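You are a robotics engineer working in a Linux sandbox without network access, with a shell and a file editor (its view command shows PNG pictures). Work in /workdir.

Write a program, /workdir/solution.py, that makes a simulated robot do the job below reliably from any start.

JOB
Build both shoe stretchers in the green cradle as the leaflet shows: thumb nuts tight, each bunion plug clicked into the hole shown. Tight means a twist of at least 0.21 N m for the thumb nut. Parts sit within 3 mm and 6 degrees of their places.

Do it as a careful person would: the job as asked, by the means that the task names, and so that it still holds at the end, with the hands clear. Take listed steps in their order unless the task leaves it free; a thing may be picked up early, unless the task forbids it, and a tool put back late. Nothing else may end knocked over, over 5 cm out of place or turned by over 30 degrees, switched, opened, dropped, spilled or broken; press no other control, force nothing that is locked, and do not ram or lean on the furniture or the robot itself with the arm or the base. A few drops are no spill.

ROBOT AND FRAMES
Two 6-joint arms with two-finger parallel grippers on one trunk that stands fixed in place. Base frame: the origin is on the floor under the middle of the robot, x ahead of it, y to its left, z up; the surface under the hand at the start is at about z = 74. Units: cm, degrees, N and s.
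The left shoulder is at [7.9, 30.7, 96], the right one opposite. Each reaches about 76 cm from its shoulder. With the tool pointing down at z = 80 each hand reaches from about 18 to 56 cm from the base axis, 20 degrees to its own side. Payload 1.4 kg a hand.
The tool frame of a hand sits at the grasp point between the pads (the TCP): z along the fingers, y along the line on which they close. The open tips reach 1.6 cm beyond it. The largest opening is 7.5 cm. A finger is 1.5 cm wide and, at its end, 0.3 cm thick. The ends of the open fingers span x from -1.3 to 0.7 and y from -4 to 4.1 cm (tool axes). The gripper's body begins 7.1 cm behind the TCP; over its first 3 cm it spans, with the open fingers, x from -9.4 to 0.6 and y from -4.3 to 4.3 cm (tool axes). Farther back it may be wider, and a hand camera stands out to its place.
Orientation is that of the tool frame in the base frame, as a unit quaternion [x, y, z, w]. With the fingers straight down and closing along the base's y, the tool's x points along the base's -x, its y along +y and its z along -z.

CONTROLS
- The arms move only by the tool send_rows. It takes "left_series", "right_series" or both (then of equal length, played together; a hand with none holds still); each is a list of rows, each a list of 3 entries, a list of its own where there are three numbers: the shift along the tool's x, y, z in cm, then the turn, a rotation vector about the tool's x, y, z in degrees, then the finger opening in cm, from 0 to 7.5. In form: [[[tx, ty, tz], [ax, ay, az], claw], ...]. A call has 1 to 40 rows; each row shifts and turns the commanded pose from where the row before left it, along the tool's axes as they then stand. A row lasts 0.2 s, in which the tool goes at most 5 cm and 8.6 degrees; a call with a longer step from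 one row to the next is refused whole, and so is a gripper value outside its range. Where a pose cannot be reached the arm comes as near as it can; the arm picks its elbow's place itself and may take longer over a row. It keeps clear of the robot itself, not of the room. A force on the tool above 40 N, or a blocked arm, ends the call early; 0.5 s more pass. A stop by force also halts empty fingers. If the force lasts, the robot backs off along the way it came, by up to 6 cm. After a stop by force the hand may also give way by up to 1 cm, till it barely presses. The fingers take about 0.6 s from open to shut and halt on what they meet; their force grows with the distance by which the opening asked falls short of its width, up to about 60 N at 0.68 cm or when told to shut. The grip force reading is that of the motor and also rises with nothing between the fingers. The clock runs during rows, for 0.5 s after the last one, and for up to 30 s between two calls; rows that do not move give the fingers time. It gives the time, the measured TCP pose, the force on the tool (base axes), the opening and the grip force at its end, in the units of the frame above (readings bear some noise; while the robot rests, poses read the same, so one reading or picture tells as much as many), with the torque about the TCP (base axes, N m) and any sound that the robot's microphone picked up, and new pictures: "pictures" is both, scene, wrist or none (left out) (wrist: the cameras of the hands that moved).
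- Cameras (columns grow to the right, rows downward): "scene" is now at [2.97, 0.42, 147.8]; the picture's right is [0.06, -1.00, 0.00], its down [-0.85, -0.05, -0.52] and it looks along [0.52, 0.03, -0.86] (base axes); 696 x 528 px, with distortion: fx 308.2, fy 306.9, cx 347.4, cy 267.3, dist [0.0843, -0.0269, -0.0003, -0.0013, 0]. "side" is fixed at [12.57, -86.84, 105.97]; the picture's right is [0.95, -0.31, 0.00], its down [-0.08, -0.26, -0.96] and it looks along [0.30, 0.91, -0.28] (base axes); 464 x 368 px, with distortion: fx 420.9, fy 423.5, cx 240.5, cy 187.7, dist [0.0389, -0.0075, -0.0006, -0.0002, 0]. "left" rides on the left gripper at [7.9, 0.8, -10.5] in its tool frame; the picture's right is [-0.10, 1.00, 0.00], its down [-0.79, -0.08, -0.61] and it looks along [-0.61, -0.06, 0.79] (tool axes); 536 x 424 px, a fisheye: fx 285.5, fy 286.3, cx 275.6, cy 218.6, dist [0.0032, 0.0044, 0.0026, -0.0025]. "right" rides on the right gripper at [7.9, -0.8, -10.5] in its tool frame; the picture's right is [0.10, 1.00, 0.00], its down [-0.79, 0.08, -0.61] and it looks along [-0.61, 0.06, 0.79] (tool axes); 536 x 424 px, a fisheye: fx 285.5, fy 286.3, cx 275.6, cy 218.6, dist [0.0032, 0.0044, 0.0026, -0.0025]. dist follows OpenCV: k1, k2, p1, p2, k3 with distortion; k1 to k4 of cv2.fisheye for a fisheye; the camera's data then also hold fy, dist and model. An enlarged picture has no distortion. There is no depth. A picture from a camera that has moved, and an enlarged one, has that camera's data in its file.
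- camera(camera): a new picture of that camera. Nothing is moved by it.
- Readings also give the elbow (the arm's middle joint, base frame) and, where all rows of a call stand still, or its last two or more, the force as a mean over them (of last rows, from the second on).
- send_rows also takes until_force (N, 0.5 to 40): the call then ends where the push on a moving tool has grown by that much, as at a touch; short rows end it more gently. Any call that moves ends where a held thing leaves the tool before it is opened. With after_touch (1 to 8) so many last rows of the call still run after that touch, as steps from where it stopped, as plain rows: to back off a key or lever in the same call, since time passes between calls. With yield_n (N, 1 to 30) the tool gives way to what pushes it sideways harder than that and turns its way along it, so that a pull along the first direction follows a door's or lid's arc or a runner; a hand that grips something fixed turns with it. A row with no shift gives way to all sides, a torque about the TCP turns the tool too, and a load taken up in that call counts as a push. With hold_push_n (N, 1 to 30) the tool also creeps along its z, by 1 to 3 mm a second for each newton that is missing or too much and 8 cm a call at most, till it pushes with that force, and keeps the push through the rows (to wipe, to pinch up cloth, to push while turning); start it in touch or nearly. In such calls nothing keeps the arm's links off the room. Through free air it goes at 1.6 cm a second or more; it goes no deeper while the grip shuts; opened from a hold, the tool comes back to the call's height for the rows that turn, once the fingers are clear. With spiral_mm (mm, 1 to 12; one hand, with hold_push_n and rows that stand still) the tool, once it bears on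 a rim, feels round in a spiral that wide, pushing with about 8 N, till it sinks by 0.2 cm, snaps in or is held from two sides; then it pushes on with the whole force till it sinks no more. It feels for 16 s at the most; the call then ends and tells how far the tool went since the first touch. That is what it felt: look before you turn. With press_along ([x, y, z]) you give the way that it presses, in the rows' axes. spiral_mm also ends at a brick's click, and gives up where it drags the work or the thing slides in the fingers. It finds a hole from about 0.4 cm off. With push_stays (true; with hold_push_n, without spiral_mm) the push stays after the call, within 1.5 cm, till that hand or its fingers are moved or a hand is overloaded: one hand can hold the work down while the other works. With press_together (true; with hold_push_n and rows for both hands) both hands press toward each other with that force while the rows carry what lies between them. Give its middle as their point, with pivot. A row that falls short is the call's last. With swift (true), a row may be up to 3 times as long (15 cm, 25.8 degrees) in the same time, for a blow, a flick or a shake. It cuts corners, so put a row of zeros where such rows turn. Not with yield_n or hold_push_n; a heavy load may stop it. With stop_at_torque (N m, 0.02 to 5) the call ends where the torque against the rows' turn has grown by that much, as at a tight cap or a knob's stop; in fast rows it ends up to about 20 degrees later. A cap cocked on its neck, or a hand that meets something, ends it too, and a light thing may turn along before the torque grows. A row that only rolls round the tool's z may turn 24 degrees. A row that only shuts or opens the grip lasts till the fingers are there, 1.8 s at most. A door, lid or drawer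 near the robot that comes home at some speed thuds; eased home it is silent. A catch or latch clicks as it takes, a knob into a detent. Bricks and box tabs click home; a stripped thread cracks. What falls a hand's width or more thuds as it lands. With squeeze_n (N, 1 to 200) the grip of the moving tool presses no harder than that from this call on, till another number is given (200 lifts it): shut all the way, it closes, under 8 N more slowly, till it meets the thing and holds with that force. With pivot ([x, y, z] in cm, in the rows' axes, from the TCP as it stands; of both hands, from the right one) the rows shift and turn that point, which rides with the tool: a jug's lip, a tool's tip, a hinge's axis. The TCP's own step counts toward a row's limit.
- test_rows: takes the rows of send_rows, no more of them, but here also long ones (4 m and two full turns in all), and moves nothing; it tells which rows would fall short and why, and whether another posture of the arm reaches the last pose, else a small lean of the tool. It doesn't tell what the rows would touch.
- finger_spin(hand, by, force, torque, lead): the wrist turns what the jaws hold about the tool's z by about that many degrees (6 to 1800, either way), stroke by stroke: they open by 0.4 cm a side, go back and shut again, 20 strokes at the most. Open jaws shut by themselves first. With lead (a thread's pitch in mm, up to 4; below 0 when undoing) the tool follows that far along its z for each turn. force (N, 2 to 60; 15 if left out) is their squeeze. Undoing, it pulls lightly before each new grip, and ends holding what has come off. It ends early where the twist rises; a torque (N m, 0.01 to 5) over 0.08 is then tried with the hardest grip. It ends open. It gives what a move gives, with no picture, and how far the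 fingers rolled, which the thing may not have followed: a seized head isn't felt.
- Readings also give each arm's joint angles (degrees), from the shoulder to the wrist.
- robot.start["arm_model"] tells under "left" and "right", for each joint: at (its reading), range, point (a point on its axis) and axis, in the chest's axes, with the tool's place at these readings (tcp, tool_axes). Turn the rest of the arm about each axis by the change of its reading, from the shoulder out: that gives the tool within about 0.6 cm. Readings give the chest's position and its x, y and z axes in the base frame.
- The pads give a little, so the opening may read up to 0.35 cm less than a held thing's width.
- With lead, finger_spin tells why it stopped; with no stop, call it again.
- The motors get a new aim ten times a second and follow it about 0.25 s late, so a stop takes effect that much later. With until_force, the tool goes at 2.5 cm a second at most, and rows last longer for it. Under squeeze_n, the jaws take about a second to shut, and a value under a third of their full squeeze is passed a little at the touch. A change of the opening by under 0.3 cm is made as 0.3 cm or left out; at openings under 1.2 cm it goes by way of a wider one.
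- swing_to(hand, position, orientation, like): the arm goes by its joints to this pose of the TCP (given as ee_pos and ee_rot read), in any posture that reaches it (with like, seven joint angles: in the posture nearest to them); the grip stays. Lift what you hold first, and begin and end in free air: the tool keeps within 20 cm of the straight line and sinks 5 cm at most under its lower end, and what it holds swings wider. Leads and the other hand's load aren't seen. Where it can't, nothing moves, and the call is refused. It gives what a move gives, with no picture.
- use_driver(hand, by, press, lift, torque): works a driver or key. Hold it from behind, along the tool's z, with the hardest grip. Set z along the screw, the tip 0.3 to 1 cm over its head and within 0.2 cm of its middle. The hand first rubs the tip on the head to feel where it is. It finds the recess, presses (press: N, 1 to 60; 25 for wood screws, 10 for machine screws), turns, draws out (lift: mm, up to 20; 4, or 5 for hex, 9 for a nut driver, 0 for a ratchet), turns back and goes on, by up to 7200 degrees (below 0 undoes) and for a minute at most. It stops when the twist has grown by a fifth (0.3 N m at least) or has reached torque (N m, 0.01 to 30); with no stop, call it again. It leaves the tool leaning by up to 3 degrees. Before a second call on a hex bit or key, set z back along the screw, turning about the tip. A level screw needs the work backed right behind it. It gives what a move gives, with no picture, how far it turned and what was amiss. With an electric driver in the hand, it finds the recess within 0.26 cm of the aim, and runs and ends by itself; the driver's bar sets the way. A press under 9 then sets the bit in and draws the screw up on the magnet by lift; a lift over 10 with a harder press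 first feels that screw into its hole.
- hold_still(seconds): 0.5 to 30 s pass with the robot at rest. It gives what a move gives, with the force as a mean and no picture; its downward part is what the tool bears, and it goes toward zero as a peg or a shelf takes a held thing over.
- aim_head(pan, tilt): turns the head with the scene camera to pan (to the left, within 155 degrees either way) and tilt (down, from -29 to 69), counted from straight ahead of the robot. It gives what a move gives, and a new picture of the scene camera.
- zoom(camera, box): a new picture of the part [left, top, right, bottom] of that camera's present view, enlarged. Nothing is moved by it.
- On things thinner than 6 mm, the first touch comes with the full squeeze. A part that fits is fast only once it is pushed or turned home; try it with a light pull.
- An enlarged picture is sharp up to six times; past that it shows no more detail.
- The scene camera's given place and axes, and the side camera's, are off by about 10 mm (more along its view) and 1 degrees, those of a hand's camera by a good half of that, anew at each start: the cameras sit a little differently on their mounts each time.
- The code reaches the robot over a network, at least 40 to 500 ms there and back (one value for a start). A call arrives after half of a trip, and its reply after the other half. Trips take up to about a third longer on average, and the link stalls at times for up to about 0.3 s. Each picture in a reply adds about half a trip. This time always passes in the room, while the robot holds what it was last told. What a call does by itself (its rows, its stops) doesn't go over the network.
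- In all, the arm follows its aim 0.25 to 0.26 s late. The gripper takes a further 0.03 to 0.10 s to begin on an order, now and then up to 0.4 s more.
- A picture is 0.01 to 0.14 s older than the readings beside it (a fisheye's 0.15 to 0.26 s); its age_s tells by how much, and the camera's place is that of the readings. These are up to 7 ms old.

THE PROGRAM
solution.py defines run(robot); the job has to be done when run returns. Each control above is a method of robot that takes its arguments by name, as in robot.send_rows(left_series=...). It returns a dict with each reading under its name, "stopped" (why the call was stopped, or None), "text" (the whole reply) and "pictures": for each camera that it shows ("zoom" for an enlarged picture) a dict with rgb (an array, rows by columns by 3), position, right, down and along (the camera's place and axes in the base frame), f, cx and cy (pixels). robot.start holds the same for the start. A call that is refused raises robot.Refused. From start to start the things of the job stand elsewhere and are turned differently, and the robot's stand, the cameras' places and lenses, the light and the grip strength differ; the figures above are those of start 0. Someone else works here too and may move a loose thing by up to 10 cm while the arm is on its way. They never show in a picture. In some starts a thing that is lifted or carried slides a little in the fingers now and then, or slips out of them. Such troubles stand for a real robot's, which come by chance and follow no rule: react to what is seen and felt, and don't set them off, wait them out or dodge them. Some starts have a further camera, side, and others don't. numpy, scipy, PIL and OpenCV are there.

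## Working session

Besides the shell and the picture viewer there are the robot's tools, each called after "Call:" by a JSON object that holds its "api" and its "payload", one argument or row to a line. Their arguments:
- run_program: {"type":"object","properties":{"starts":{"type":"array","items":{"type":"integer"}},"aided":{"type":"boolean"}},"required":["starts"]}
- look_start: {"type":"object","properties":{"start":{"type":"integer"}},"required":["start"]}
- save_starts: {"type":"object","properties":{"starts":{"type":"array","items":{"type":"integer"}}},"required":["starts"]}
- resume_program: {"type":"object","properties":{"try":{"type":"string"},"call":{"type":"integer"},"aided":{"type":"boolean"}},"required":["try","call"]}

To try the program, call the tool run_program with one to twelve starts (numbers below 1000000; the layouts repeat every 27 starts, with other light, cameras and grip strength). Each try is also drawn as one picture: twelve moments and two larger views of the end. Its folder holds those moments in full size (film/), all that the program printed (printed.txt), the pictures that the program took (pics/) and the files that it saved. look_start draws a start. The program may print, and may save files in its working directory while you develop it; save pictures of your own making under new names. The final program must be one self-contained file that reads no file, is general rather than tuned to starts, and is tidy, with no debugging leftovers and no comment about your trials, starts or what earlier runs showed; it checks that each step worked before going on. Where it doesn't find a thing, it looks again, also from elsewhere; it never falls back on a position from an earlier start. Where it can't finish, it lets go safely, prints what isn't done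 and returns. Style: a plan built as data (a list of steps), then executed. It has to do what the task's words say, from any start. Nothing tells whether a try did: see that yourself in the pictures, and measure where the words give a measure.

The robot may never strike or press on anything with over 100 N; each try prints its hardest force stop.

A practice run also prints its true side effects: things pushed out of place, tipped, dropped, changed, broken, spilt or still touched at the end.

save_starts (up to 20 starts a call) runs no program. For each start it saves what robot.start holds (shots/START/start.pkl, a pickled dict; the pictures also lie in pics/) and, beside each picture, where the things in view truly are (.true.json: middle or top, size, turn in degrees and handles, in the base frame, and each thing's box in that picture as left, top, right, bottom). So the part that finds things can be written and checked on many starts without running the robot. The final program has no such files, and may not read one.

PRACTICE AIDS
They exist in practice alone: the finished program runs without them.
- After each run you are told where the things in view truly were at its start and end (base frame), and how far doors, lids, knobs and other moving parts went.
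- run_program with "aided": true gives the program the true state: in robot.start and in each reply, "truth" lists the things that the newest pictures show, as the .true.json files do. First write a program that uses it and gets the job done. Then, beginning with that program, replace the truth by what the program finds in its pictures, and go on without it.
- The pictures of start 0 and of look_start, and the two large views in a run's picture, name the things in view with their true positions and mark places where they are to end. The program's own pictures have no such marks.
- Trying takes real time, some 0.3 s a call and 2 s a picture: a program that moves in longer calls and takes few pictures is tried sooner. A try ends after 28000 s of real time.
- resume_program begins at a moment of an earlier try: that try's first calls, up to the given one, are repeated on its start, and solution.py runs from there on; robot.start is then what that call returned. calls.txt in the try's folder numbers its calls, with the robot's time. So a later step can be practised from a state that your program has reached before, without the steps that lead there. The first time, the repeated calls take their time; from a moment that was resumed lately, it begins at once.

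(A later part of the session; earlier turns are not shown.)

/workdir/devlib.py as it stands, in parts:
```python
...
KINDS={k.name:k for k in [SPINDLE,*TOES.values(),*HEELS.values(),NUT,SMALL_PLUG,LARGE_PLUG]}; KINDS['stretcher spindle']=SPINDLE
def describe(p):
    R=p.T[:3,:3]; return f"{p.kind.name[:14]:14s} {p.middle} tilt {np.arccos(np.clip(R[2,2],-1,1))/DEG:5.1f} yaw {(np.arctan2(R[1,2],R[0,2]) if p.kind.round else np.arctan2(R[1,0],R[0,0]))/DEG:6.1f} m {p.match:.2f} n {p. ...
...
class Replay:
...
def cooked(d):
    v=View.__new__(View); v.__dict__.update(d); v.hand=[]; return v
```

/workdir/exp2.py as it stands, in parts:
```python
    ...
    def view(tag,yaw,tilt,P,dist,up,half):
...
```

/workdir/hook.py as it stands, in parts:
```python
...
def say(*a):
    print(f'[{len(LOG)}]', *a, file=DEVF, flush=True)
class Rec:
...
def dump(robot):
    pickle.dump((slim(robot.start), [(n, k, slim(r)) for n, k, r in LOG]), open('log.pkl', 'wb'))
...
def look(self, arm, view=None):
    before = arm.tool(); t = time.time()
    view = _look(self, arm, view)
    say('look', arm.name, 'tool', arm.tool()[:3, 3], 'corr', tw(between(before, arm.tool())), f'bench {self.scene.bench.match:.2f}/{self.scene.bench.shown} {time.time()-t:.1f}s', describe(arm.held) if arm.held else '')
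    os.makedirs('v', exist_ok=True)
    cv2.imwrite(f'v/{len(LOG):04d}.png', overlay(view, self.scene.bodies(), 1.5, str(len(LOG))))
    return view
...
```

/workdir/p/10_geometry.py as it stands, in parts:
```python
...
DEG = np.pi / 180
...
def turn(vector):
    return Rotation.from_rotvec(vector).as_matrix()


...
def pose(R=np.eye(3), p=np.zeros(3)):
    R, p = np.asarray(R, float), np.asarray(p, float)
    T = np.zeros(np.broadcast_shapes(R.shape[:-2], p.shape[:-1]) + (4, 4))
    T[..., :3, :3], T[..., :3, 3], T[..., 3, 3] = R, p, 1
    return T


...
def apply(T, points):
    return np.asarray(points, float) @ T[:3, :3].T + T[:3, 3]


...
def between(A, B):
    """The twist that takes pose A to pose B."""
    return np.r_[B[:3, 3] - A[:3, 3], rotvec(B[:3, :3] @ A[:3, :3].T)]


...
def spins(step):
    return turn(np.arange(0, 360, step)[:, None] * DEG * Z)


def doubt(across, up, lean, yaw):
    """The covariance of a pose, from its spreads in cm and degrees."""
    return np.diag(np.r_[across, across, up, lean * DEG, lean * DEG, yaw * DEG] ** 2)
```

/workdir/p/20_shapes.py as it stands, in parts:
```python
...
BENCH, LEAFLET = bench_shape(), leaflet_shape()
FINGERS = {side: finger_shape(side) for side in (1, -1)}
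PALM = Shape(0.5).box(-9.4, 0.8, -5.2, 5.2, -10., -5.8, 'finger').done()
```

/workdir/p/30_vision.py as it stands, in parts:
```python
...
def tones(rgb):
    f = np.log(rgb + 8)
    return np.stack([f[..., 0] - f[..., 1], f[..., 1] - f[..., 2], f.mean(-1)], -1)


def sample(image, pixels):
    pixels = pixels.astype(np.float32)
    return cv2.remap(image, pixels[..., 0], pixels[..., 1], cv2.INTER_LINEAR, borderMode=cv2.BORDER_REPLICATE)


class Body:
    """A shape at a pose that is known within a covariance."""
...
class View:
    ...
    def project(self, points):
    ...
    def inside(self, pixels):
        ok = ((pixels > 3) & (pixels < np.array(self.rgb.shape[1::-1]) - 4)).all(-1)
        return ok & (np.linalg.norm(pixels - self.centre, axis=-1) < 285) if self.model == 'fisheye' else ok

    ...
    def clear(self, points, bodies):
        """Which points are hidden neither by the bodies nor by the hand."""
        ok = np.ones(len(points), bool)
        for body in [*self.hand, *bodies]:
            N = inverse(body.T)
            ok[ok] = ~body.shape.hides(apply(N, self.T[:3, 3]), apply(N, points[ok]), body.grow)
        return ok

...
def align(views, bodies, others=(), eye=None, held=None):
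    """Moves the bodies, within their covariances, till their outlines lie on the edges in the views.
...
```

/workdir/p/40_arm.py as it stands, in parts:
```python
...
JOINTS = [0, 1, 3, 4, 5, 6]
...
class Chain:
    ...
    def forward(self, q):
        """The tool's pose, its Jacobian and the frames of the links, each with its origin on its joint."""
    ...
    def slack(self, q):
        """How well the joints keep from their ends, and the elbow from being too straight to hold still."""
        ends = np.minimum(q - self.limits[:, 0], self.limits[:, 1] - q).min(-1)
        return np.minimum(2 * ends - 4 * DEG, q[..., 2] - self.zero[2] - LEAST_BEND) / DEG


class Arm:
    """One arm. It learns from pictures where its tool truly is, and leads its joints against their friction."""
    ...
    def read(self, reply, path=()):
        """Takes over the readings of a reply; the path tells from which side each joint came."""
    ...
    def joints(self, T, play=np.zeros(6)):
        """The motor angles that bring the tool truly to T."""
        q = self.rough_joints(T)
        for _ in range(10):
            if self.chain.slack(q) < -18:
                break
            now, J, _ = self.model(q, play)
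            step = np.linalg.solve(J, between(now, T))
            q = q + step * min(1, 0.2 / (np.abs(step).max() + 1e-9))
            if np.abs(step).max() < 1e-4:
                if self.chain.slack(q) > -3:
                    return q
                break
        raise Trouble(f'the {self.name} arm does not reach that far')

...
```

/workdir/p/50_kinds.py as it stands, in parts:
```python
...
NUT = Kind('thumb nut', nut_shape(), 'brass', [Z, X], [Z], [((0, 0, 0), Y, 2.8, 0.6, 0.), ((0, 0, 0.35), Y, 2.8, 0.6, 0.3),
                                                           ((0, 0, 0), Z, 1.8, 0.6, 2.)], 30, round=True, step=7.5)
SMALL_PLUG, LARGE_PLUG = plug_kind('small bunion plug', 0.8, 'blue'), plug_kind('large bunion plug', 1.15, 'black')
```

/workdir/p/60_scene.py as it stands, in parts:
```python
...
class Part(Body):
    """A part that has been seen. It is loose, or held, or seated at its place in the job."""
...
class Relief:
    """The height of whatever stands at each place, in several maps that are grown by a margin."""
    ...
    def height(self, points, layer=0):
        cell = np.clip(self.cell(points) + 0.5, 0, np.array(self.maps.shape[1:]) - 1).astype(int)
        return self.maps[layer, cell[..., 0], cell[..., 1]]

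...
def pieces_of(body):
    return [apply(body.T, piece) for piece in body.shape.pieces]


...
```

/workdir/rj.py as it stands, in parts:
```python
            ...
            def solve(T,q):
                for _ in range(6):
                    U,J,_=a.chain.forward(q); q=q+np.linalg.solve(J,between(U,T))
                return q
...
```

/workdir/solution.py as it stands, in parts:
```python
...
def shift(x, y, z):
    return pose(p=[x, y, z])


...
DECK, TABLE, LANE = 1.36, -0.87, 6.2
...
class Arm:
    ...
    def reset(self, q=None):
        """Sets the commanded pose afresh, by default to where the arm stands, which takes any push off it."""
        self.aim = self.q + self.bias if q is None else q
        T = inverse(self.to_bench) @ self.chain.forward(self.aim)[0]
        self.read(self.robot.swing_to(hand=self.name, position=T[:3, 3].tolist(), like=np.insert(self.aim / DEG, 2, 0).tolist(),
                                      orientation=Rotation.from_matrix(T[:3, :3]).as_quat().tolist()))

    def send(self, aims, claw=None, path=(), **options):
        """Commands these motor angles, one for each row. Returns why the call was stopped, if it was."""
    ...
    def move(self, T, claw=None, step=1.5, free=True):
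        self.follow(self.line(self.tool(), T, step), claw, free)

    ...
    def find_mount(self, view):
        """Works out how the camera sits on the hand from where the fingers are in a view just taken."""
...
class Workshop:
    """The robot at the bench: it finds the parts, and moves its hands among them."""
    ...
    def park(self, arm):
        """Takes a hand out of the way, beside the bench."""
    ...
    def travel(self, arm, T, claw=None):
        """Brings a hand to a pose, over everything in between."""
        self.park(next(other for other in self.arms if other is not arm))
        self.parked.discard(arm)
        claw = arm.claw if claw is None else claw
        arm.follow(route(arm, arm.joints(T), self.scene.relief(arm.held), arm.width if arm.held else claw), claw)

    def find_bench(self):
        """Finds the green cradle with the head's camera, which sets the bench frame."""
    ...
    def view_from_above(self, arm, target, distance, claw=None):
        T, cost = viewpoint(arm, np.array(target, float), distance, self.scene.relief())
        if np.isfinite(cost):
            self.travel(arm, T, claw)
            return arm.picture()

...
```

View /workdir/viz/m.png

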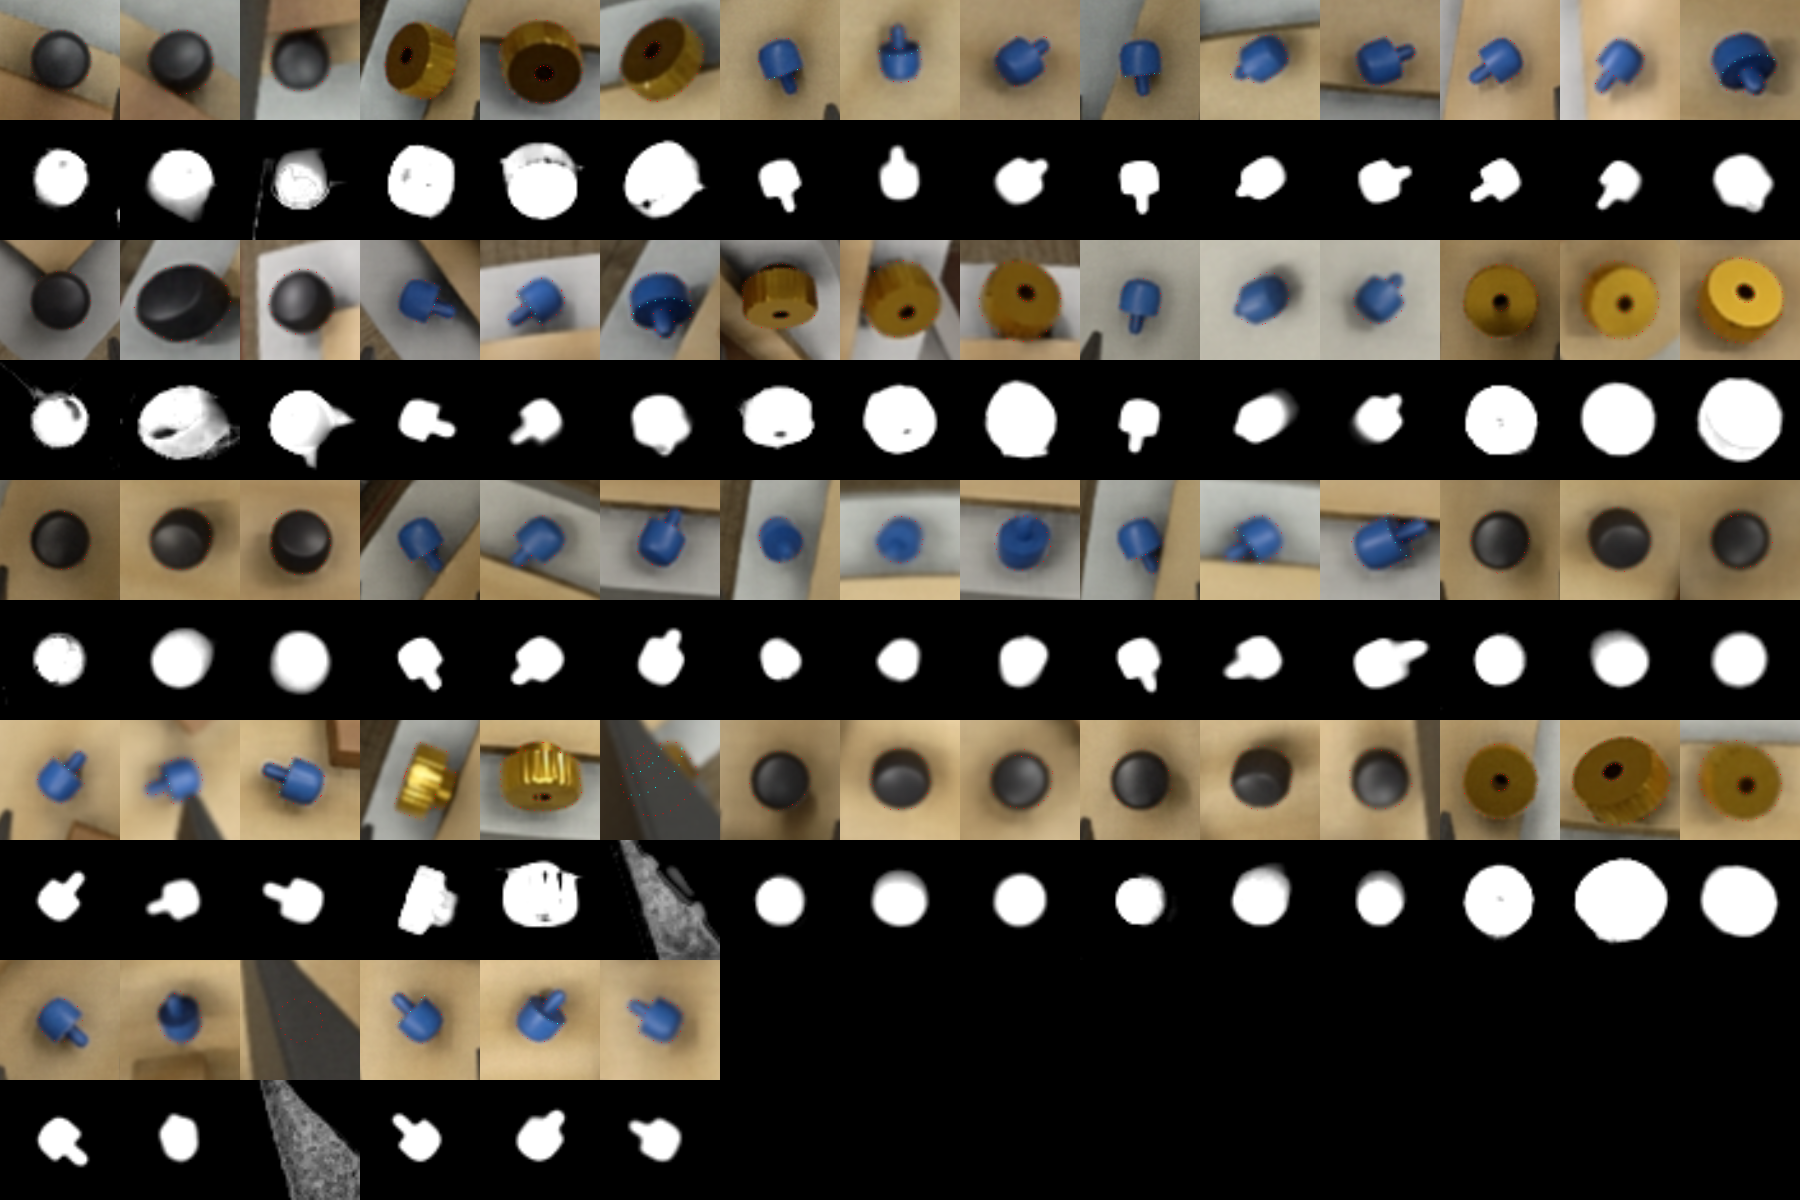

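```bash
cd /workdir; cat > t4.py <<'E'
exec(open('devlib.py').read())
PATCH = np.stack(np.meshgrid(*[np.linspace(-2.3, 2.3, 47)] * 2), -1)
def silhouette_score(view, part, bodies):
    middle = apply(part.T, part.kind.anchor)
    centre, scale = view.project(middle), view.focal[0] / np.linalg.norm(middle - view.T[:3, 3])
    F, r = tones(sample(view.rgb, centre + PATCH * scale)) * (1, 1, 0.45), np.linalg.norm(PATCH, axis=-1)
    own, other = [np.sort(np.linalg.norm(F[:, :, None] - F[where][::3], axis=-1), -1)[..., :4].mean(-1) for where in (r < 0.55, r > 2.)]
    likeness = np.clip(2 * (other - own) / (other + own + 0.02), -1, 1)
    def score(body):
        mask = np.zeros((188, 188), np.uint8)
        for piece in pieces_of(body):
            corners = (view.project(piece) - centre) / scale * 40 + 93.5
            cv2.fillConvexPoly(mask, cv2.convexHull(np.round(corners * 8).astype(np.int32)), 255, shift=3)
        return (cv2.resize(mask, (47, 47), interpolation=cv2.INTER_AREA) * likeness).sum() / 25500
    return score
for k,a,t in ((NUT,(0,0,.27),(0,41,90,180)),(SMALL_PLUG,(0,0,.62),(0,52,90,152,180)),(LARGE_PLUG,(0,0,.62),(0,39,90,160,180))): k.anchor=np.array(a); k.tilts=t
ground=Relief(pieces_of(Body(BENCH,np.eye(4))))
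def orient(part,views):
    kind=part.kind; middle=apply(part.T,kind.anchor)
    scores=[silhouette_score(u,part,[]) for u in views]
    cover=lambda h: np.mean([s(h) for s in scores])
    out=[]
    for tilt,free in [(t,False) for t in kind.tilts]+[(t,True) for t in (20,55,90,125,160)]:
        H=[]
        for R in spins(360 if tilt%180==0 else 30)@turn(tilt*DEG*Y):
            T=pose(R,middle-R@kind.anchor)
            if not free:
                c=apply(T,kind.shape.corners); drop=(c[:,2]-ground.height(c)).min()
                if abs(drop)>.6: continue
                T[2,3]-=drop
            H.append(Part(kind,T,doubt(.2,.2,12,12) if free else doubt(.2,.02,1,15)))
        for h in sorted(H,key=cover)[-2:]:
            align(views,[h]); h.cv=cover(h); h.free=free; h.score=h.match+.6*h.cv-.1*free; out.append(h)
    return sorted(out,key=lambda h:-h.score)
for s in (2,6,16):
    D=pickle.load(open(f'runs/013_start{s}/data.pkl','rb'))
    def ck(d):
        v=cooked(d); v.rgb=v.rgb.astype(np.float32)
        v.hand=[Body(sh,T,grow=.12) for sh,T in zip([*FINGERS.values(),PALM],d['hand'])]; return v
    V=[ck(v) for v in D['views']]
    for t,p,v,z in D['close']:
        v=ck(v); kind=KINDS[t['name']]
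        t0=time.time()
        ring=p+np.array([(0,0,0),(1,0,0),(-1,0,0),(0,1,0),(0,-1,0)])*1.3
        views=[v]+sorted([u for u in V if u.inside(u.project(ring)).all() and u.clear(ring,[]).all()],key=lambda u:np.linalg.norm(p-u.T[:3,3])/u.focal[0])[:2]
        part=Part(kind,pose(np.eye(3),p+(0,0,.2)-kind.anchor),doubt(.3,.3,1,1)); align(views,[part])
        H=orient(part,views); b=H[0]
        rival=next((h for h in H if h.T[:3,2]@b.T[:3,2]<.85),None)
        print(s,f"{t['tilt']:3d}",describe(b),f'{b.free:d} cv {b.cv:.2f} | rival',rival and f'{np.arccos(rival.T[2,2])/DEG:3.0f} {rival.free:d} m {rival.match:.2f} cv {rival.cv:.2f} margin {b.score-rival.score:.2f}',len(views),f'{time.time()-t0:.1f}s')
E
python3 t4.py
```

```text
2   0 large bunion p [  0.62 -43.08   0.97] tilt  39.1 yaw   87.6 m 0.79 n 91 0 cv 3.25 | rival 160 0 m 0.66 cv 3.24 margin 0.14 3 0.6s
2  54 thumb nut      [-18.68 -31.34   0.33] tilt  55.3 yaw -177.9 m 0.82 n 160 1 cv 4.97 | rival  41 0 m 0.55 cv 5.03 margin 0.14 3 0.8s
2  90 small bunion p [-12.92 -29.93   0.8 ] tilt  90.2 yaw  129.3 m 0.78 n 96 0 cv 1.94 | rival  52 0 m 0.70 cv 1.81 margin 0.16 3 0.6s
2  90 small bunion p [-17.14 -26.67   0.8 ] tilt  90.3 yaw  115.1 m 0.79 n 89 0 cv 1.71 | rival  16 1 m 0.75 cv 1.74 margin 0.12 3 0.6s
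2  90 small bunion p [-16.19  38.78   0.8 ] tilt  90.2 yaw   45.6 m 0.78 n 99 0 cv 2.04 | rival  10 1 m 0.77 cv 1.93 margin 0.18 3 0.5s
2   0 large bunion p [-18.41  44.32   0.3 ] tilt   0.1 yaw  -10.5 m 0.82 n 93 0 cv 3.58 | rival  39 0 m 0.77 cv 3.60 margin 0.04 3 0.6s
2  90 small bunion p [-9.86 45.09 -0.07] tilt  90.2 yaw   31.9 m 0.69 n 110 0 cv 2.28 | rival  14 1 m 0.74 cv 2.18 margin 0.12 3 0.5s
2   0 thumb nut      [ 3.16 45.27 -0.02] tilt   2.1 yaw   43.5 m 0.84 n 148 1 cv 4.85 | rival 177 1 m 0.52 cv 4.77 margin 0.37 3 0.7s
6  90 small bunion p [ -7.55 -49.86  -0.07] tilt  90.2 yaw  101.8 m 0.77 n 85 0 cv 2.13 | rival  11 1 m 0.76 cv 2.06 margin 0.15 3 0.5s
6   0 thumb nut      [-14.65 -40.32   0.9 ] tilt   0.1 yaw  168.9 m 0.82 n 162 0 cv 6.19 | rival  54 1 m 0.57 cv 6.17 margin 0.36 3 0.7s
6   0 large bunion p [-15.2  -26.44   1.23] tilt  49.3 yaw -103.1 m 0.83 n 96 1 cv 2.61 | rival   0 0 m 0.83 cv 2.42 margin 0.01 3 0.6s
6  90 small bunion p [-19.1  -20.65  -0.07] tilt  90.3 yaw  157.2 m 0.74 n 90 0 cv 2.26 | rival   0 0 m 0.69 cv 2.04 margin 0.18 3 0.5s
6 152 small bunion p [-19.38  19.46  -0.16] tilt  16.4 yaw  -80.1 m 0.78 n 67 1 cv 1.76 | rival 180 0 m 0.60 cv 1.73 margin 0.09 3 0.5s
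6  90 small bunion p [-18.7   26.66  -0.07] tilt  90.2 yaw  121.1 m 0.67 n 105 0 cv 2.42 | rival  63 1 m 0.66 cv 2.28 margin 0.19 3 0.5s
6   0 large bunion p [-6.56 35.26  1.1 ] tilt   0.2 yaw   68.3 m 0.83 n 98 0 cv 2.09 | rival  51 1 m 0.82 cv 2.25 margin 0.02 3 0.6s
16  90 small bunion p [-12.49 -37.47   0.8 ] tilt  90.0 yaw -110.3 m 0.76 n 77 0 cv 1.97 | rival  14 1 m 0.72 cv 1.73 margin 0.28 2 0.4s
16  90 thumb nut      [-19.08 -36.73   0.52] tilt  90.3 yaw -179.3 m 0.67 n 113 0 cv 3.93 | rival 134 1 m 0.48 cv 3.04 margin 0.82 2 0.5s
16   0 large bunion p [ -4.07 -35.94   1.1 ] tilt   0.3 yaw  129.2 m 0.80 n 95 0 cv 1.77 | rival  39 0 m 0.76 cv 1.76 margin 0.04 3 0.6s
16   0 large bunion p [-5.49 24.68  0.97] tilt  39.0 yaw -130.8 m 0.78 n 94 0 cv 1.86 | rival   0 0 m 0.83 cv 1.71 margin 0.04 3 0.6s
16   0 thumb nut      [-16.8   26.25   0.9 ] tilt   0.3 yaw -126.1 m 0.82 n 165 0 cv 6.17 | rival  48 1 m 0.58 cv 6.29 margin 0.26 3 0.7s
16  90 small bunion p [-2.32 28.26  0.8 ] tilt  90.0 yaw   -4.0 m 0.74 n 117 0 cv 1.86 | rival  16 1 m 0.72 cv 1.73 margin 0.19 3 0.5s
16  90 small bunion p [-9.59 35.96  0.8 ] tilt  90.1 yaw  -34.7 m 0.75 n 118 0 cv 1.90 | rival   9 1 m 0.70 cv 1.75 margin 0.24 3 0.6s
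```

```bash
cd /workdir; cat rj.py; cat > t5.py <<'E'
exec(open('devlib.py').read())
def series(run,start='*'):
    R=Replay(run,start); out={'left':[],'right':[]}
    ch={n:Arm(R,n).chain for n in out}; C={n:None for n in out}
    for i,(name,k,r) in enumerate(R.log):
        if not isinstance(r,dict): continue
        for n in out:
            if name=='swing_to' and k['hand']==n: C[n]=pose(Rotation.from_quat(k['orientation']).as_matrix(),k['position'])
            elif name=='send_rows' and n+'_series' in k and C[n] is not None:
                for t,a,c in k[n+'_series']: C[n]=C[n]@pose(turn(np.array(a)*DEG),t)
                if r['stopped'] or 'hold_push_n' in k: C[n]=None
            else: continue
            if C[n] is None: continue
            q=np.array(r[n+'_joint angles'])[JOINTS]*DEG; T,J,_=ch[n].forward(q)
            tau=J.T@np.r_[np.array(r[n+'_ft_force'])/100,r[n+'_wrist_torque']]
            aim=ch[n].solve(C[n])
            for _ in range(3):
                T2,J2,_=ch[n].forward(aim); aim=aim+np.linalg.solve(J2,between(T2,C[n]))
            out[n].append((i,q,aim,tau))
    return out
if __name__=='__main__':
  for run,st in ((10,0),(13,2),(13,6),(13,16)):
    for n,S in series(run,st).items():
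        if len(S)<8: continue
        e=np.array([s[2]-s[1] for s in S]); tau=np.array([s[3] for s in S])
        K=[np.polyfit(e[:,j],tau[:,j],1) for j in range(6)]
        print(run,st,n,len(S),'K',np.array([k[0] for k in K]),'res',np.array([np.std(tau[:,j]-np.polyval(K[j],e[:,j])) for j in range(6)]),'sd e',e.std(0)/DEG)
E
python3 t5.py
```

```text
# reconstruct commanded joint aims of a run from its rows
exec(open('/workdir/devlib.py').read())
np.set_printoptions(precision=2,suppress=True,linewidth=220,floatmode='fixed',sign=' ')
def aims_of(run):
    r=Replay(run); arms={n:Arm(r,n) for n in ('left','right')}; cmd={}; aim={}; OUT=[]
    for i,(n,k,rep) in enumerate(r.log):
        if isinstance(rep,tuple): continue
        for h,a in arms.items():
            if h+'_ee_pos' not in rep: continue
            q0=a.q.copy(); a0=aim.get(h); a.read(rep); path=[]
            def solve(T,q):
                for _ in range(6):
                    U,J,_=a.chain.forward(q); q=q+np.linalg.solve(J,between(U,T))
                return q
            if n=='swing_to' and k['hand']==h:
                cmd[h]=pose(Rotation.from_quat(k['orientation']).as_matrix(),k['position']); aim[h]=solve(cmd[h],a.q); path=[aim[h]]
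            elif n=='send_rows' and h+'_series' in k and cmd.get(h) is not None:
                for t,w,c in k[h+'_series']:
                    cmd[h]=cmd[h]@pose(turn(np.array(w)*DEG),t); aim[h]=solve(cmd[h],aim[h]); path.append(aim[h])
                if rep['stopped'] or 'hold_push_n' in k: cmd[h]=None
            if h in aim: OUT.append(dict(i=i+1,name=n,arm=h,q0=q0,a0=a0 if a0 is not None else q0,aim=aim[h],path=np.array(path),q=a.q.copy(),t=rep['clock'],F=rep[h+'_ft_force'],M=rep[h+'_wrist_torque'],valid=cmd.get(h) is not None,J=a.chain.forward(a.q)[1]))
    return OUT
10 0 left 96 K [-41.36 -19.58 -91.97  48.8   -0.03  -4.09] res [0.34 1.3  1.47 1.4  0.15 0.12] sd e [0.34 0.85 0.72 0.54 0.33 0.32]
10 0 right 102 K [-28.48 -12.39 -79.83  53.49  -3.23  -8.73] res [0.33 1.29 1.6  1.44 0.13 0.15] sd e [0.4  1.02 0.74 0.52 0.3  0.38]
13 2 left 11 K [   4.73   -6.02 -101.18  -43.99    7.74   -9.63] res [0.29 0.63 1.2  0.88 0.15 0.19] sd e [0.27 0.56 0.43 0.63 0.47 0.38]
13 2 right 11 K [-23.9   -5.89 -83.04  32.97   4.75   1.8 ] res [0.44 0.46 0.58 0.48 0.15 0.09] sd e [0.33 0.64 0.52 0.38 0.42 0.4 ]
13 6 left 9 K [  8.88   1.78 -54.88  -9.09   0.87  -8.68] res [0.28 0.34 0.68 0.63 0.09 0.11] sd e [0.17 0.82 0.63 0.39 0.52 0.33]
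13 6 right 11 K [ 13.31  12.54 -87.94 -26.26  -8.93  -7.12] res [0.39 0.36 0.74 0.86 0.13 0.12] sd e [0.35 0.69 0.68 0.56 0.41 0.39]
13 16 left 11 K [ -65.46   15.4  -201.24  -58.33    9.1   -13.72] res [0.55 0.51 0.82 0.98 0.08 0.19] sd e [0.31 0.72 0.37 0.47 0.47 0.42]
13 16 right 10 K [ -32.53   26.73 -152.67  -15.63  -11.06  -15.39] res [0.35 0.53 1.   1.17 0.14 0.13] sd e [0.21 0.65 0.47 0.33 0.47 0.33]
```

```bash
cd /workdir; cat > e5.py <<'E'
def run(robot):
    robot = Rec(robot)
    try:
        w = Workshop(robot)
        for a in w.arms: w.park(a)
        w.find_bench()
        for a in w.arms:
            v = w.view_from_above(a, (-3, 16 * a.side, 0), 34, 7.5); a.find_mount(v); w.look(a, v)
            for yaw, lean in ((0, 0), (0, 40), (70, 20)):
                R = turn((yaw - 25) * a.side * DEG * Z) @ turn(-lean * DEG * Y) @ np.diag([-1., 1, -1])
                T = pose(R, (-1, 4 * a.side, DECK)) @ shift(-0.2, 0, -1.6)
                w.travel(a, shift(0, 0, 3) @ T, 0); w.look(a)
                a.move(shift(0, 0, -0.3) @ T, step=0.6, free=False)
                q0, aim0 = a.q.copy(), a.aim.copy()
                for F in (0, 5, 10, 15, 20, 25):
                    J = a.chain.forward(q0)[1]
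                    goal = aim0 + J[2] * -F / 100 / np.array([80, 80, 80, 40, 10, 10])
                    st = a.send(list(np.linspace(a.aim, goal, 4)[1:]) + [goal] * 2)
                    if st: break
                    J = a.chain.forward(a.q)[1]; r = a.reply
                    tau = J.T @ np.r_[np.array(r[a.name + '_ft_force']) / 100, r[a.name + '_wrist_torque']]
                    say(a.name, F, 'e', (a.aim - a.q) / DEG, 'dq', (a.q - q0) / DEG, 'tau', tau, 'F', r[a.name + '_ft_force'], r[a.name + '_wrist_torque'])
                a.reset(); a.move(shift(0, 0, 4) @ T, free=False)
    except Exception:
        say(traceback.format_exc()); print(traceback.format_exc()[-600:])
    dump(robot)
E
cat p/[0-9]*.py hook.py e5.py > solution.py
```

```text
(no output)
```

Call:
{"api": "run_program", "payload": {
  "starts": [1]
}}

```text
start 1: the program ran to its end; ended at 27 s after 17 calls; force stops 0; side effects: stretcher cradle is still touched; picture: runs/014_start1/film.png
truly, at the start (base frame, cm): stretcher spindle middle [50.0, 28.0, 78.1], turned 0.0 degrees; left beech toe half middle [58.1, 43.9, 76.7], turned 0.0 degrees; right beech toe half middle [58.1, 36.2, 76.7], turned 0.0 degrees; beech heel block middle [38.3, 41.1, 76.3], turned -82.0 degrees; stretcher spindle middle [50.0, -9.0, 78.1], turned 0.0 degrees; left cedar toe half middle [58.1, -17.1, 76.7], turned 0.0 degrees; right cedar toe half middle [58.1, -24.8, 76.7], turned 0.0 degrees; cedar heel block middle [46.0, -20.2, 76.3], turned -14.0 degrees; thumb nut middle [31.6, 38.9, 75.3], turned 51.0 degrees; thumb nut middle [31.7, -5.7, 75.3], turned 137.0 degrees; small bunion plug middle [68.4, 30.5, 75.7], turned -95.0 degrees; small bunion plug middle [60.9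, 52.7, 75.7], turned -150.0 degrees; small bunion plug middle [40.7, -26.4, 75.7], turned -105.0 degrees; small bunion plug middle [47.9, -26.9, 75.7], turned -170.0 degrees; large bunion plug middle [45.2, 34.0, 76.0], turned -76.0 degrees; large bunion plug middle [64.7, -34.0, 76.0], turned 99.0 degrees
truly, at the end (base frame, cm): stretcher spindle middle [50.0, 28.0, 78.1], turned 0.0 degrees; left beech toe half middle [58.1, 43.9, 76.7], turned 0.0 degrees; right beech toe half middle [58.1, 36.2, 76.7], turned 0.0 degrees; beech heel block middle [38.3, 41.1, 76.3], turned -82.0 degrees; stretcher spindle middle [50.0, -9.0, 78.1], turned 0.0 degrees; left cedar toe half middle [58.1, -17.1, 76.7], turned 0.0 degrees; right cedar toe half middle [58.1, -24.8, 76.7], turned 0.0 degrees; cedar heel block middle [46.0, -20.2, 76.3], turned -14.0 degrees; thumb nut middle [31.6, 38.9, 75.2], turned 51.0 degrees; thumb nut middle [31.7, -5.7, 75.3], turned 138.0 degrees; small bunion plug middle [68.4, 30.5, 75.7], turned -95.0 degrees; small bunion plug middle [60.9, 52.7, 75.7], turned -150.0 degrees; small bunion plug middle [40.7, -26.4, 75.7], turned -105.0 degrees; small bunion plug middle [47.9, -26.9, 75.7], turned -170.0 degrees; large bunion plug middle [45.2, 34.0, 76.0], turned -76.0 degrees; large bunion plug middle [64.7, -34.0, 76.0], turned 99.0 degrees
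n
    a.reset(); a.move(shift(0, 0, 4) @ T, free=False)
               ~~~~~~^^^^^^^^^^^^^^^^^^^^^^^^^^^^^^^^
  File "solution.py", line 703, in move
    self.follow(self.line(self.tool(), T, step), claw, free)
                ~~~~~~~~~^^^^^^^^^^^^^^^^^^^^^^
  File "solution.py", line 700, in line
    return [self.joints(nudge(A, twist * k / count)) for k in range(1, count + 1)]
            ~~~~~~~~~~~^^^^^^^^^^^^^^^^^^^^^^^^^^^^^
  File "solution.py", line 639, in joints
    raise Trouble(f'the {self.name} arm does not reach that far')
<run_path>.Trouble: the left arm does not reach that far
```

```bash
cd /workdir; head -20 runs/014_start1/dev.txt
```

```text
[7] look left tool [-13.8   17.65  18.87] corr [-0.39  1.19 -0.14  0.79 -1.34  0.65] bench 0.77/1435 0.2s 
[9] look left tool [-1.2   3.58  5.71] corr [-0.44 -0.13 -0.33  0.29 -0.36  0.24] bench 0.70/1131 0.9s 
[11] left 0 e [-0.31  1.45 -0.4  -1.26  0.02 -0.66] dq [0. 0. 0. 0. 0. 0.] tau [ 0.23 -0.83  0.06  0.65 -0.03  0.07] F [-2.4, 0.3, 2.7] [0.04, -0.06, 0.03]
[12] left 5 e [-0.2   2.81  0.65 -1.91  0.28 -0.36] dq [-0.11  0.24 -0.33  0.29 -0.27 -0.33] tau [ 0.55 -2.41 -0.06  1.6  -0.17  0.11] F [-5.7, 0.8, 7.4] [-0.01, -0.12, 0.03]
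[13] left 10 e [-0.19  4.34  1.32 -2.27  0.27 -0.22] dq [-0.11  0.32 -0.28  0.3  -0.28 -0.49] tau [ 0.39 -5.86 -2.73  0.48 -0.09  0.08] F [0.1, -1.0, 12.8] [0.03, -0.08, 0.03]
[14] left 15 e [-0.2   5.87  2.04 -2.65  0.27 -0.25] dq [-0.1   0.39 -0.28  0.33 -0.29 -0.49] tau [ 0.24 -7.77 -3.49  0.8  -0.08  0.04] F [-0.4, -0.4, 17.2] [-0.04, -0.13, 0.0]
[15] left 20 e [-0.18  7.38  2.75 -3.02  0.27 -0.33] dq [-0.12  0.48 -0.28  0.34 -0.3  -0.44] tau [ 0.85 -8.7  -3.37  1.58 -0.24  0.12] F [-3.7, -0.6, 20.3] [-0.02, -0.25, 0.01]
[16] left 25 e [-0.2   8.5   4.18 -3.86  0.28 -0.36] dq [-0.11  0.97 -0.99  0.83 -0.32 -0.43] tau [  0.34 -10.88  -4.45   1.65  -0.09   0.03] F [-3.0, 0.4, 24.8] [-0.1, -0.35, -0.03]
[17] Traceback (most recent call last):
  File "solution.py", line 1384, in run
    a.reset(); a.move(shift(0, 0, 4) @ T, free=False)
               ~~~~~~^^^^^^^^^^^^^^^^^^^^^^^^^^^^^^^^
  File "solution.py", line 703, in move
    self.follow(self.line(self.tool(), T, step), claw, free)
                ~~~~~~~~~^^^^^^^^^^^^^^^^^^^^^^
  File "solution.py", line 700, in line
    return [self.joints(nudge(A, twist * k / count)) for k in range(1, count + 1)]
            ~~~~~~~~~~~^^^^^^^^^^^^^^^^^^^^^^^^^^^^^
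  File "solution.py", line 639, in joints
    raise Trouble(f'the {self.name} arm does not reach that far')
```

```bash
cd /workdir; python3 - <<'E'
s=open('p/40_arm.py').read()
s=s.replace("""            if np.abs(step).max() < 1e-4:
                if self.chain.slack(q) > -3:
                    return q
                break
""","""            if np.abs(step).max() < 1e-4 and self.chain.slack(q) > -10:
                return q
""")
open('p/40_arm.py','w').write(s)
E
sed -i 's/((0, 0), (0, 40), (70, 20))/((0, 50), (70, 20), (-60, 25))/' e5.py; sed -i 's/for F in (0, 5, 10, 15, 20, 25)/for F in (0, 8, 16, 24)/' e5.py; cat p/[0-9]*.py hook.py e5.py > solution.py
cat > t6.py <<'E'
exec(open('devlib.py').read())
R=Replay(14); a=Arm(R,'left'); print(a.chain.limits/DEG, a.chain.zero/DEG)
for roll in range(-180,180,30):
    r=np.arange(30,65,.5); T=pose(turn(roll*DEG*Z)@np.diag([-1.,1,-1]),np.c_[6+r,30+0*r,82+0*r])
    q=a.chain.solve(T); bend=(q[:,2]-a.chain.zero[2])/DEG
    print(roll,q[0,5]/DEG,[r[bend>b].max() for b in (15,28,40,50)])
E
python3 t6.py
```

```text
[[-148.  173.]
 [ -88.  118.]
 [   2.  175.]
 [ -88.   88.]
 [   2.  178.]
 [-118.  118.]] [ 0.   90.01 13.76 76.23 90.   -0.01]
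-180 -179.99497170904365 [np.float64(56.5), np.float64(55.0), np.float64(53.5), np.float64(52.0)]
-150 -145.1859010640895 [np.float64(55.5), np.float64(54.5), np.float64(53.0), np.float64(51.0)]
-120 -112.17607796232349 [np.float64(54.0), np.float64(53.0), np.float64(51.5), np.float64(49.5)]
-90 -81.63318426678529 [np.float64(52.0), np.float64(50.5), np.float64(49.0), np.float64(47.5)]
-60 -53.22726313678846 [np.float64(49.5), np.float64(48.5), np.float64(47.0), np.float64(45.0)]
-30 -26.254590456684827 [np.float64(48.0), np.float64(47.0), np.float64(45.5), np.float64(43.5)]
0 0.019675646594658407 [np.float64(47.5), np.float64(46.5), np.float64(45.0), np.float64(43.0)]
30 26.29282214324157 [np.float64(48.0), np.float64(47.0), np.float64(45.5), np.float64(43.5)]
60 53.262051629830374 [np.float64(49.5), np.float64(48.5), np.float64(47.0), np.float64(45.0)]
90 81.66209843109924 [np.float64(52.0), np.float64(50.5), np.float64(49.0), np.float64(47.5)]
120 112.19714588121364 [np.float64(54.0), np.float64(53.0), np.float64(51.5), np.float64(49.5)]
150 145.1993214286286 [np.float64(55.5), np.float64(54.5), np.float64(53.0), np.float64(51.0)]
```

Call:
{"api": "run_program", "payload": {
  "starts": [1]
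}}

```text
start 1: the program ran to its end; ended at 79 s after 45 calls; force stops 0; side effects: none; picture: runs/015_start1/film.png
truly, at the start (base frame, cm): stretcher spindle middle [50.0, 28.0, 78.1], turned 0.0 degrees; left beech toe half middle [58.1, 43.9, 76.7], turned 0.0 degrees; right beech toe half middle [58.1, 36.2, 76.7], turned 0.0 degrees; beech heel block middle [38.3, 41.1, 76.3], turned -82.0 degrees; stretcher spindle middle [50.0, -9.0, 78.1], turned 0.0 degrees; left cedar toe half middle [58.1, -17.1, 76.7], turned 0.0 degrees; right cedar toe half middle [58.1, -24.8, 76.7], turned 0.0 degrees; cedar heel block middle [46.0, -20.2, 76.3], turned -14.0 degrees; thumb nut middle [31.6, 38.9, 75.3], turned 51.0 degrees; thumb nut middle [31.7, -5.7, 75.3], turned 137.0 degrees; small bunion plug middle [68.4, 30.5, 75.7], turned -95.0 degrees; small bunion plug middle [60.9, 52.7, 75.7], turned -150.0 degrees; small bunion plug middle [40.7, -26.4, 75.7], turned -105.0 degrees; small bunion plug middle [47.9, -26.9, 75.7], turned -170.0 degrees; large bunion plug middle [45.2, 34.0, 76.0], turned -76.0 degrees; large bunion plug middle [64.7, -34.0, 76.0], turned 99.0 degrees
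truly, at the end (base frame, cm): stretcher spindle middle [50.0, 28.0, 78.1], turned 0.0 degrees; left beech toe half middle [58.1, 43.8, 76.7], turned 0.0 degrees; right beech toe half middle [58.1, 36.1, 76.7], turned 0.0 degrees; beech heel block middle [38.3, 41.1, 76.3], turned -82.0 degrees; stretcher spindle middle [56.3, -7.0, 78.1], turned 0.0 degrees; left cedar toe half middle [58.1, -17.2, 76.7], turned 0.0 degrees; right cedar toe half middle [58.1, -24.9, 76.7], turned 0.0 degrees; cedar heel block middle [46.0, -20.2, 76.3], turned -14.0 degrees; thumb nut middle [31.6, 38.9, 75.2], turned 50.0 degrees; thumb nut middle [31.7, -5.7, 75.3], turned 138.0 degrees; small bunion plug middle [68.4, 30.5, 75.7], turned -95.0 degrees; small bunion plug middle [60.9, 52.7, 75.7], turned -150.0 degrees; small bunion plug middle [40.7, -26.4, 75.7], turned -105.0 degrees; large bunion plug middle [45.2, 34.0, 76.0], turned -76.0 degrees; large bunion plug middle [64.7, -34.0, 76.0], turned 99.0 degrees; large bunion plug middle [41.1, -40.0, 74.9], turned 9.0 degrees
Traceback (most recent call last):
  File "solution.py", line 1371, in run
    w.travel(a, shift(0, 0, 3) @ T, 0); w.look(a)
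    ~~~~~~~~^^^^^^^^^^^^^^^^^^^^^^^^^^
  File "solution.py", line 1235, in travel
    arm.follow(route(arm, arm.joints(T), self.scene.relief(arm.held), arm.width if arm.held else claw), claw)
                          ~~~~~~~~~~^^^
  File "solution.py", line 637, in joints
    raise Trouble(f'the {self.name} arm does not reach that far')
<run_path>.Trouble: the right arm does not reach that far
```

```bash
cd /workdir; grep -v look runs/015_start1/dev.txt | cut -c1-210
```

```text
[11] left 0 e [-0.26  0.97 -0.49  0.47 -0.1  -0.42] dq [ 0.02  0.08  0.01 -0.31  0.05 -0.06] tau [ 0.23 -0.82  0.19  0.05 -0.1   0.09] F [-2.6, 0.3, 3.0] [0.01, 0.05, 0.06]
[12] left 8 e [-0.18  2.49  1.22  4.56  0.24 -0.14] dq [-0.06  1.1  -0.02 -2.6   0.11 -0.37] tau [-0.04 -3.15 -2.09 -1.13 -0.06  0.04] F [0.2, 0.0, 7.0] [-0.03, 0.05, 0.01]
[13] left 16 e [ 0.01  3.82  2.43  9.87  0.65 -0.1 ] dq [-0.25  2.32  0.45 -6.1   0.08 -0.42] tau [-0.04 -5.34 -3.48 -2.02 -0.11  0.02] F [0.1, 0.1, 11.6] [-0.07, -0.04, -0.02]
[14] left 24 e [-0.07  6.18  3.73 11.57  0.84 -0.12] dq [-0.17  2.52  0.82 -6.    0.28 -0.41] tau [-0.02 -8.15 -5.25 -1.9  -0.02 -0.03] F [2.9, -0.9, 21.8] [0.94, 2.06, -0.05]
[20] left 0 e [ 0.1   1.81  0.52 -1.6   0.27  0.6 ] dq [0.   0.01 0.01 0.   0.01 0.05] tau [-0.14 -2.56 -1.14  0.22  0.04 -0.12] F [-0.6, 0.7, 6.3] [-0.06, 0.11, -0.06]
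[21] left 8 e [ 0.17  4.25  1.79 -1.45 -0.31  0.61] dq [-0.07  0.1   0.1  -0.04  0.04  0.08] tau [ 0.03 -5.99 -3.49 -0.31  0.12  0.01] F [1.1, -0.5, 13.3] [0.01, 0.11, 0.0]
[22] left 16 e [ 0.06  6.65  3.1  -1.36 -0.84  0.65] dq [ 0.05  0.24  0.17 -0.02  0.03  0.08] tau [ 0.   -9.44 -4.93 -0.    0.24 -0.08] F [-0.4, 0.2, 21.7] [0.0, 0.06, -0.02]
[23] left 24 e [ 0.02  8.62  4.44 -1.55 -1.45  0.65] dq [0.09 0.81 0.2  0.28 0.09 0.12] tau [  0.13 -10.98  -4.81   0.77   0.15  -0.1 ] F [-4.2, 1.2, 26.5] [-0.16, -0.14, 0.05]
[29] left 0 e [ 0.27  2.04  0.19 -1.55 -0.32 -0.54] dq [0. 0. 0. 0. 0. 0.] tau [-0.18 -2.07 -0.09  0.86 -0.05  0.17] F [-3.8, 1.8, 6.3] [0.04, -0.04, 0.02]
[30] left 8 e [ 0.25  4.46  1.59 -1.36  0.94 -0.55] dq [ 0.03  0.12  0.    0.04  0.14 -0.02] tau [-0.07 -5.09 -1.76  0.78 -0.24  0.16] F [-3.7, 1.6, 13.3] [0.12, 0.03, -0.02]
[31] left 16 e [ 0.3   6.9   2.89 -1.09  2.17 -0.49] dq [-0.03  0.22  0.11 -0.01  0.29 -0.11] tau [-0.61 -9.35 -4.95 -0.17 -0.32 -0.01] F [-0.2, 1.6, 21.6] [0.1, 0.04, -0.05]
[32] left 24 e [ 0.24  8.93  3.79 -0.76  3.36 -0.62] dq [ 0.04  0.73  0.61 -0.11  0.51 -0.01] tau [ -0.22 -12.38  -6.34  -0.11  -0.68  -0.01] F [-1.3, 1.2, 28.8] [0.02, -0.09, -0.08]
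[41] right 0 e [0.25 1.29 0.58 0.72 0.25 0.35] dq [ 0.   -0.02  0.09 -0.16 -0.   -0.01] tau [-0.06 -2.17 -1.72 -0.78  0.05 -0.07] F [1.3, 0.8, 3.7] [-0.08, 0.04, 0.07]
[42] right 8 e [ 0.18  3.62  1.88  5.81 -0.64  0.08] dq [ 0.07  0.77  0.78 -3.37 -0.15  0.2 ] tau [ 0.06 -4.46 -2.79 -1.3   0.13 -0.06] F [-0.1, -0.1, 8.4] [-0.08, 0.06, 0.07]
[43] stopped send_rows stopped in row 5 (right hand): the arm was blocked (hand on something outside); the commanded pose is now the measured one
[45] Traceback (most recent call last):
  File "solution.py", line 1371, in run
    ~~~~~~~~^^^^^^^^^^^^^^^^^^^^^^^^^^
  File "solution.py", line 1235, in travel
    arm.follow(route(arm, arm.joints(T), self.scene.relief(arm.held), arm.width if arm.held else claw), claw)
                          ~~~~~~~~~~^^^
  File "solution.py", line 637, in joints
    raise Trouble(f'the {self.name} arm does not reach that far')
<run_path>.Trouble: the right arm does not reach that far
```

```bash
cd /workdir; cat > t6.py <<'E'
exec(open('devlib.py').read())
R=Replay(10); keys=set(); st={}
for n,k,r in R.log:
    if isinstance(r,dict):
        keys|=set(r)
        if r.get('stopped'): st[r['stopped'][:230]]=n
print(keys); [print(v,k) for k,v in st.items()]
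for n,k,r in R.log:
    if isinstance(r,dict) and any('sound' in x or 'heard' in x for x in r): print(n,{x:r[x] for x in r if 'sound' in x or 'heard' in x})
r=[r for n,k,r in R.log if 'hold_push_n' in k][0]; print(r['text'])
E
python3 t6.py
```

```text
{'left_joint angles', 'taken', 'head pan, tilt', 'stopped in row 10 (right hand)', '4.83 times; it has an f, cx and cy of its own', 'right_ft_force', 'chest position', 'left_ft_force', 'left_finger_force', "right joints allow a turn about the tool's z of", 'right_ee_rot', 'right_finger_force', 'text', '4.41 times; it has an f, cx and cy of its own', 'the left tool went since the first touch', 'right_ee_pos', '4.85 times; it has an f, cx and cy of its own', 'right_gripper_width', 'left_mean force', '2.62 times; it has an f, cx and cy of its own', 'chest axes', '4.79 times; it has an f, cx and cy of its own', 'clock', 'right_joint angles', 'left_wrist_torque', 'the right tool went since the first touch', 'right_wrist_torque', 'right_mean force', 'truth', '4.36 times; it has an f, cx and cy of its own', 'stopped', 'pictures', 'stopped in row 10 (left hand)', '4.40 times; it has an f, cx and cy of its own', '4.35 times; it has an f, cx and cy of its own', 'left_gripper_width', 'left_ee_rot', "left joints allow a turn about the tool's z of", 'left_ee_pos', '3.03 times; it has an f, cx and cy of its own', 'left_elbow', 'right_elbow'}
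send_rows stopped in row 10 (left hand): it sank and bears again, or is held from two sides; the commanded pose is now the measured one
send_rows stopped in row 10 (right hand): it sank and bears again, or is held from two sides; the commanded pose is now the measured one
clock: 114.0
left_ee_pos: [49.21, 9.5, 78.36]
left_ee_rot: [0.004, 0.992, -0.013, 0.127]
left_ft_force: [-0.1, 0.9, 6.3]
left_mean force: [-0.25, 0.69, 4.96]
left_wrist_torque: [0.0, 0.13, -0.04]
left_gripper_width: 0.73
left_finger_force: 60.4
left_joint angles: [24.9, 51.5, 0.0, 74.9, 39.7, 94.7, 23.8]
left_elbow: [26.59, 20.49, 112.39]
right_ee_pos: [23.97, -54.09, 98.32]
right_ee_rot: [0.001, 1.0, -0.001, 0.003]
right_ft_force: [1.6, -1.4, -0.8]
right_mean force: [0.83, -0.42, -0.94]
right_wrist_torque: [-0.04, 0.0, -0.02]
right_gripper_width: 7.47
right_finger_force: 0.1
right_joint angles: [-47.2, 12.1, 0.0, 90.3, 77.2, 89.9, -47.1]
right_elbow: [11.09, -35.52, 121.8]
left joints allow a turn about the tool's z of: [140.0, -90.0]
chest position: [-0.0, -0.02, 95.99]
chest axes: [[1.0, 0.0, 0.0001], [0.0, 1.0, 0.0], [-0.0001, 0.0, 1.0]]
head pan, tilt: [5.1, 56.0]
```

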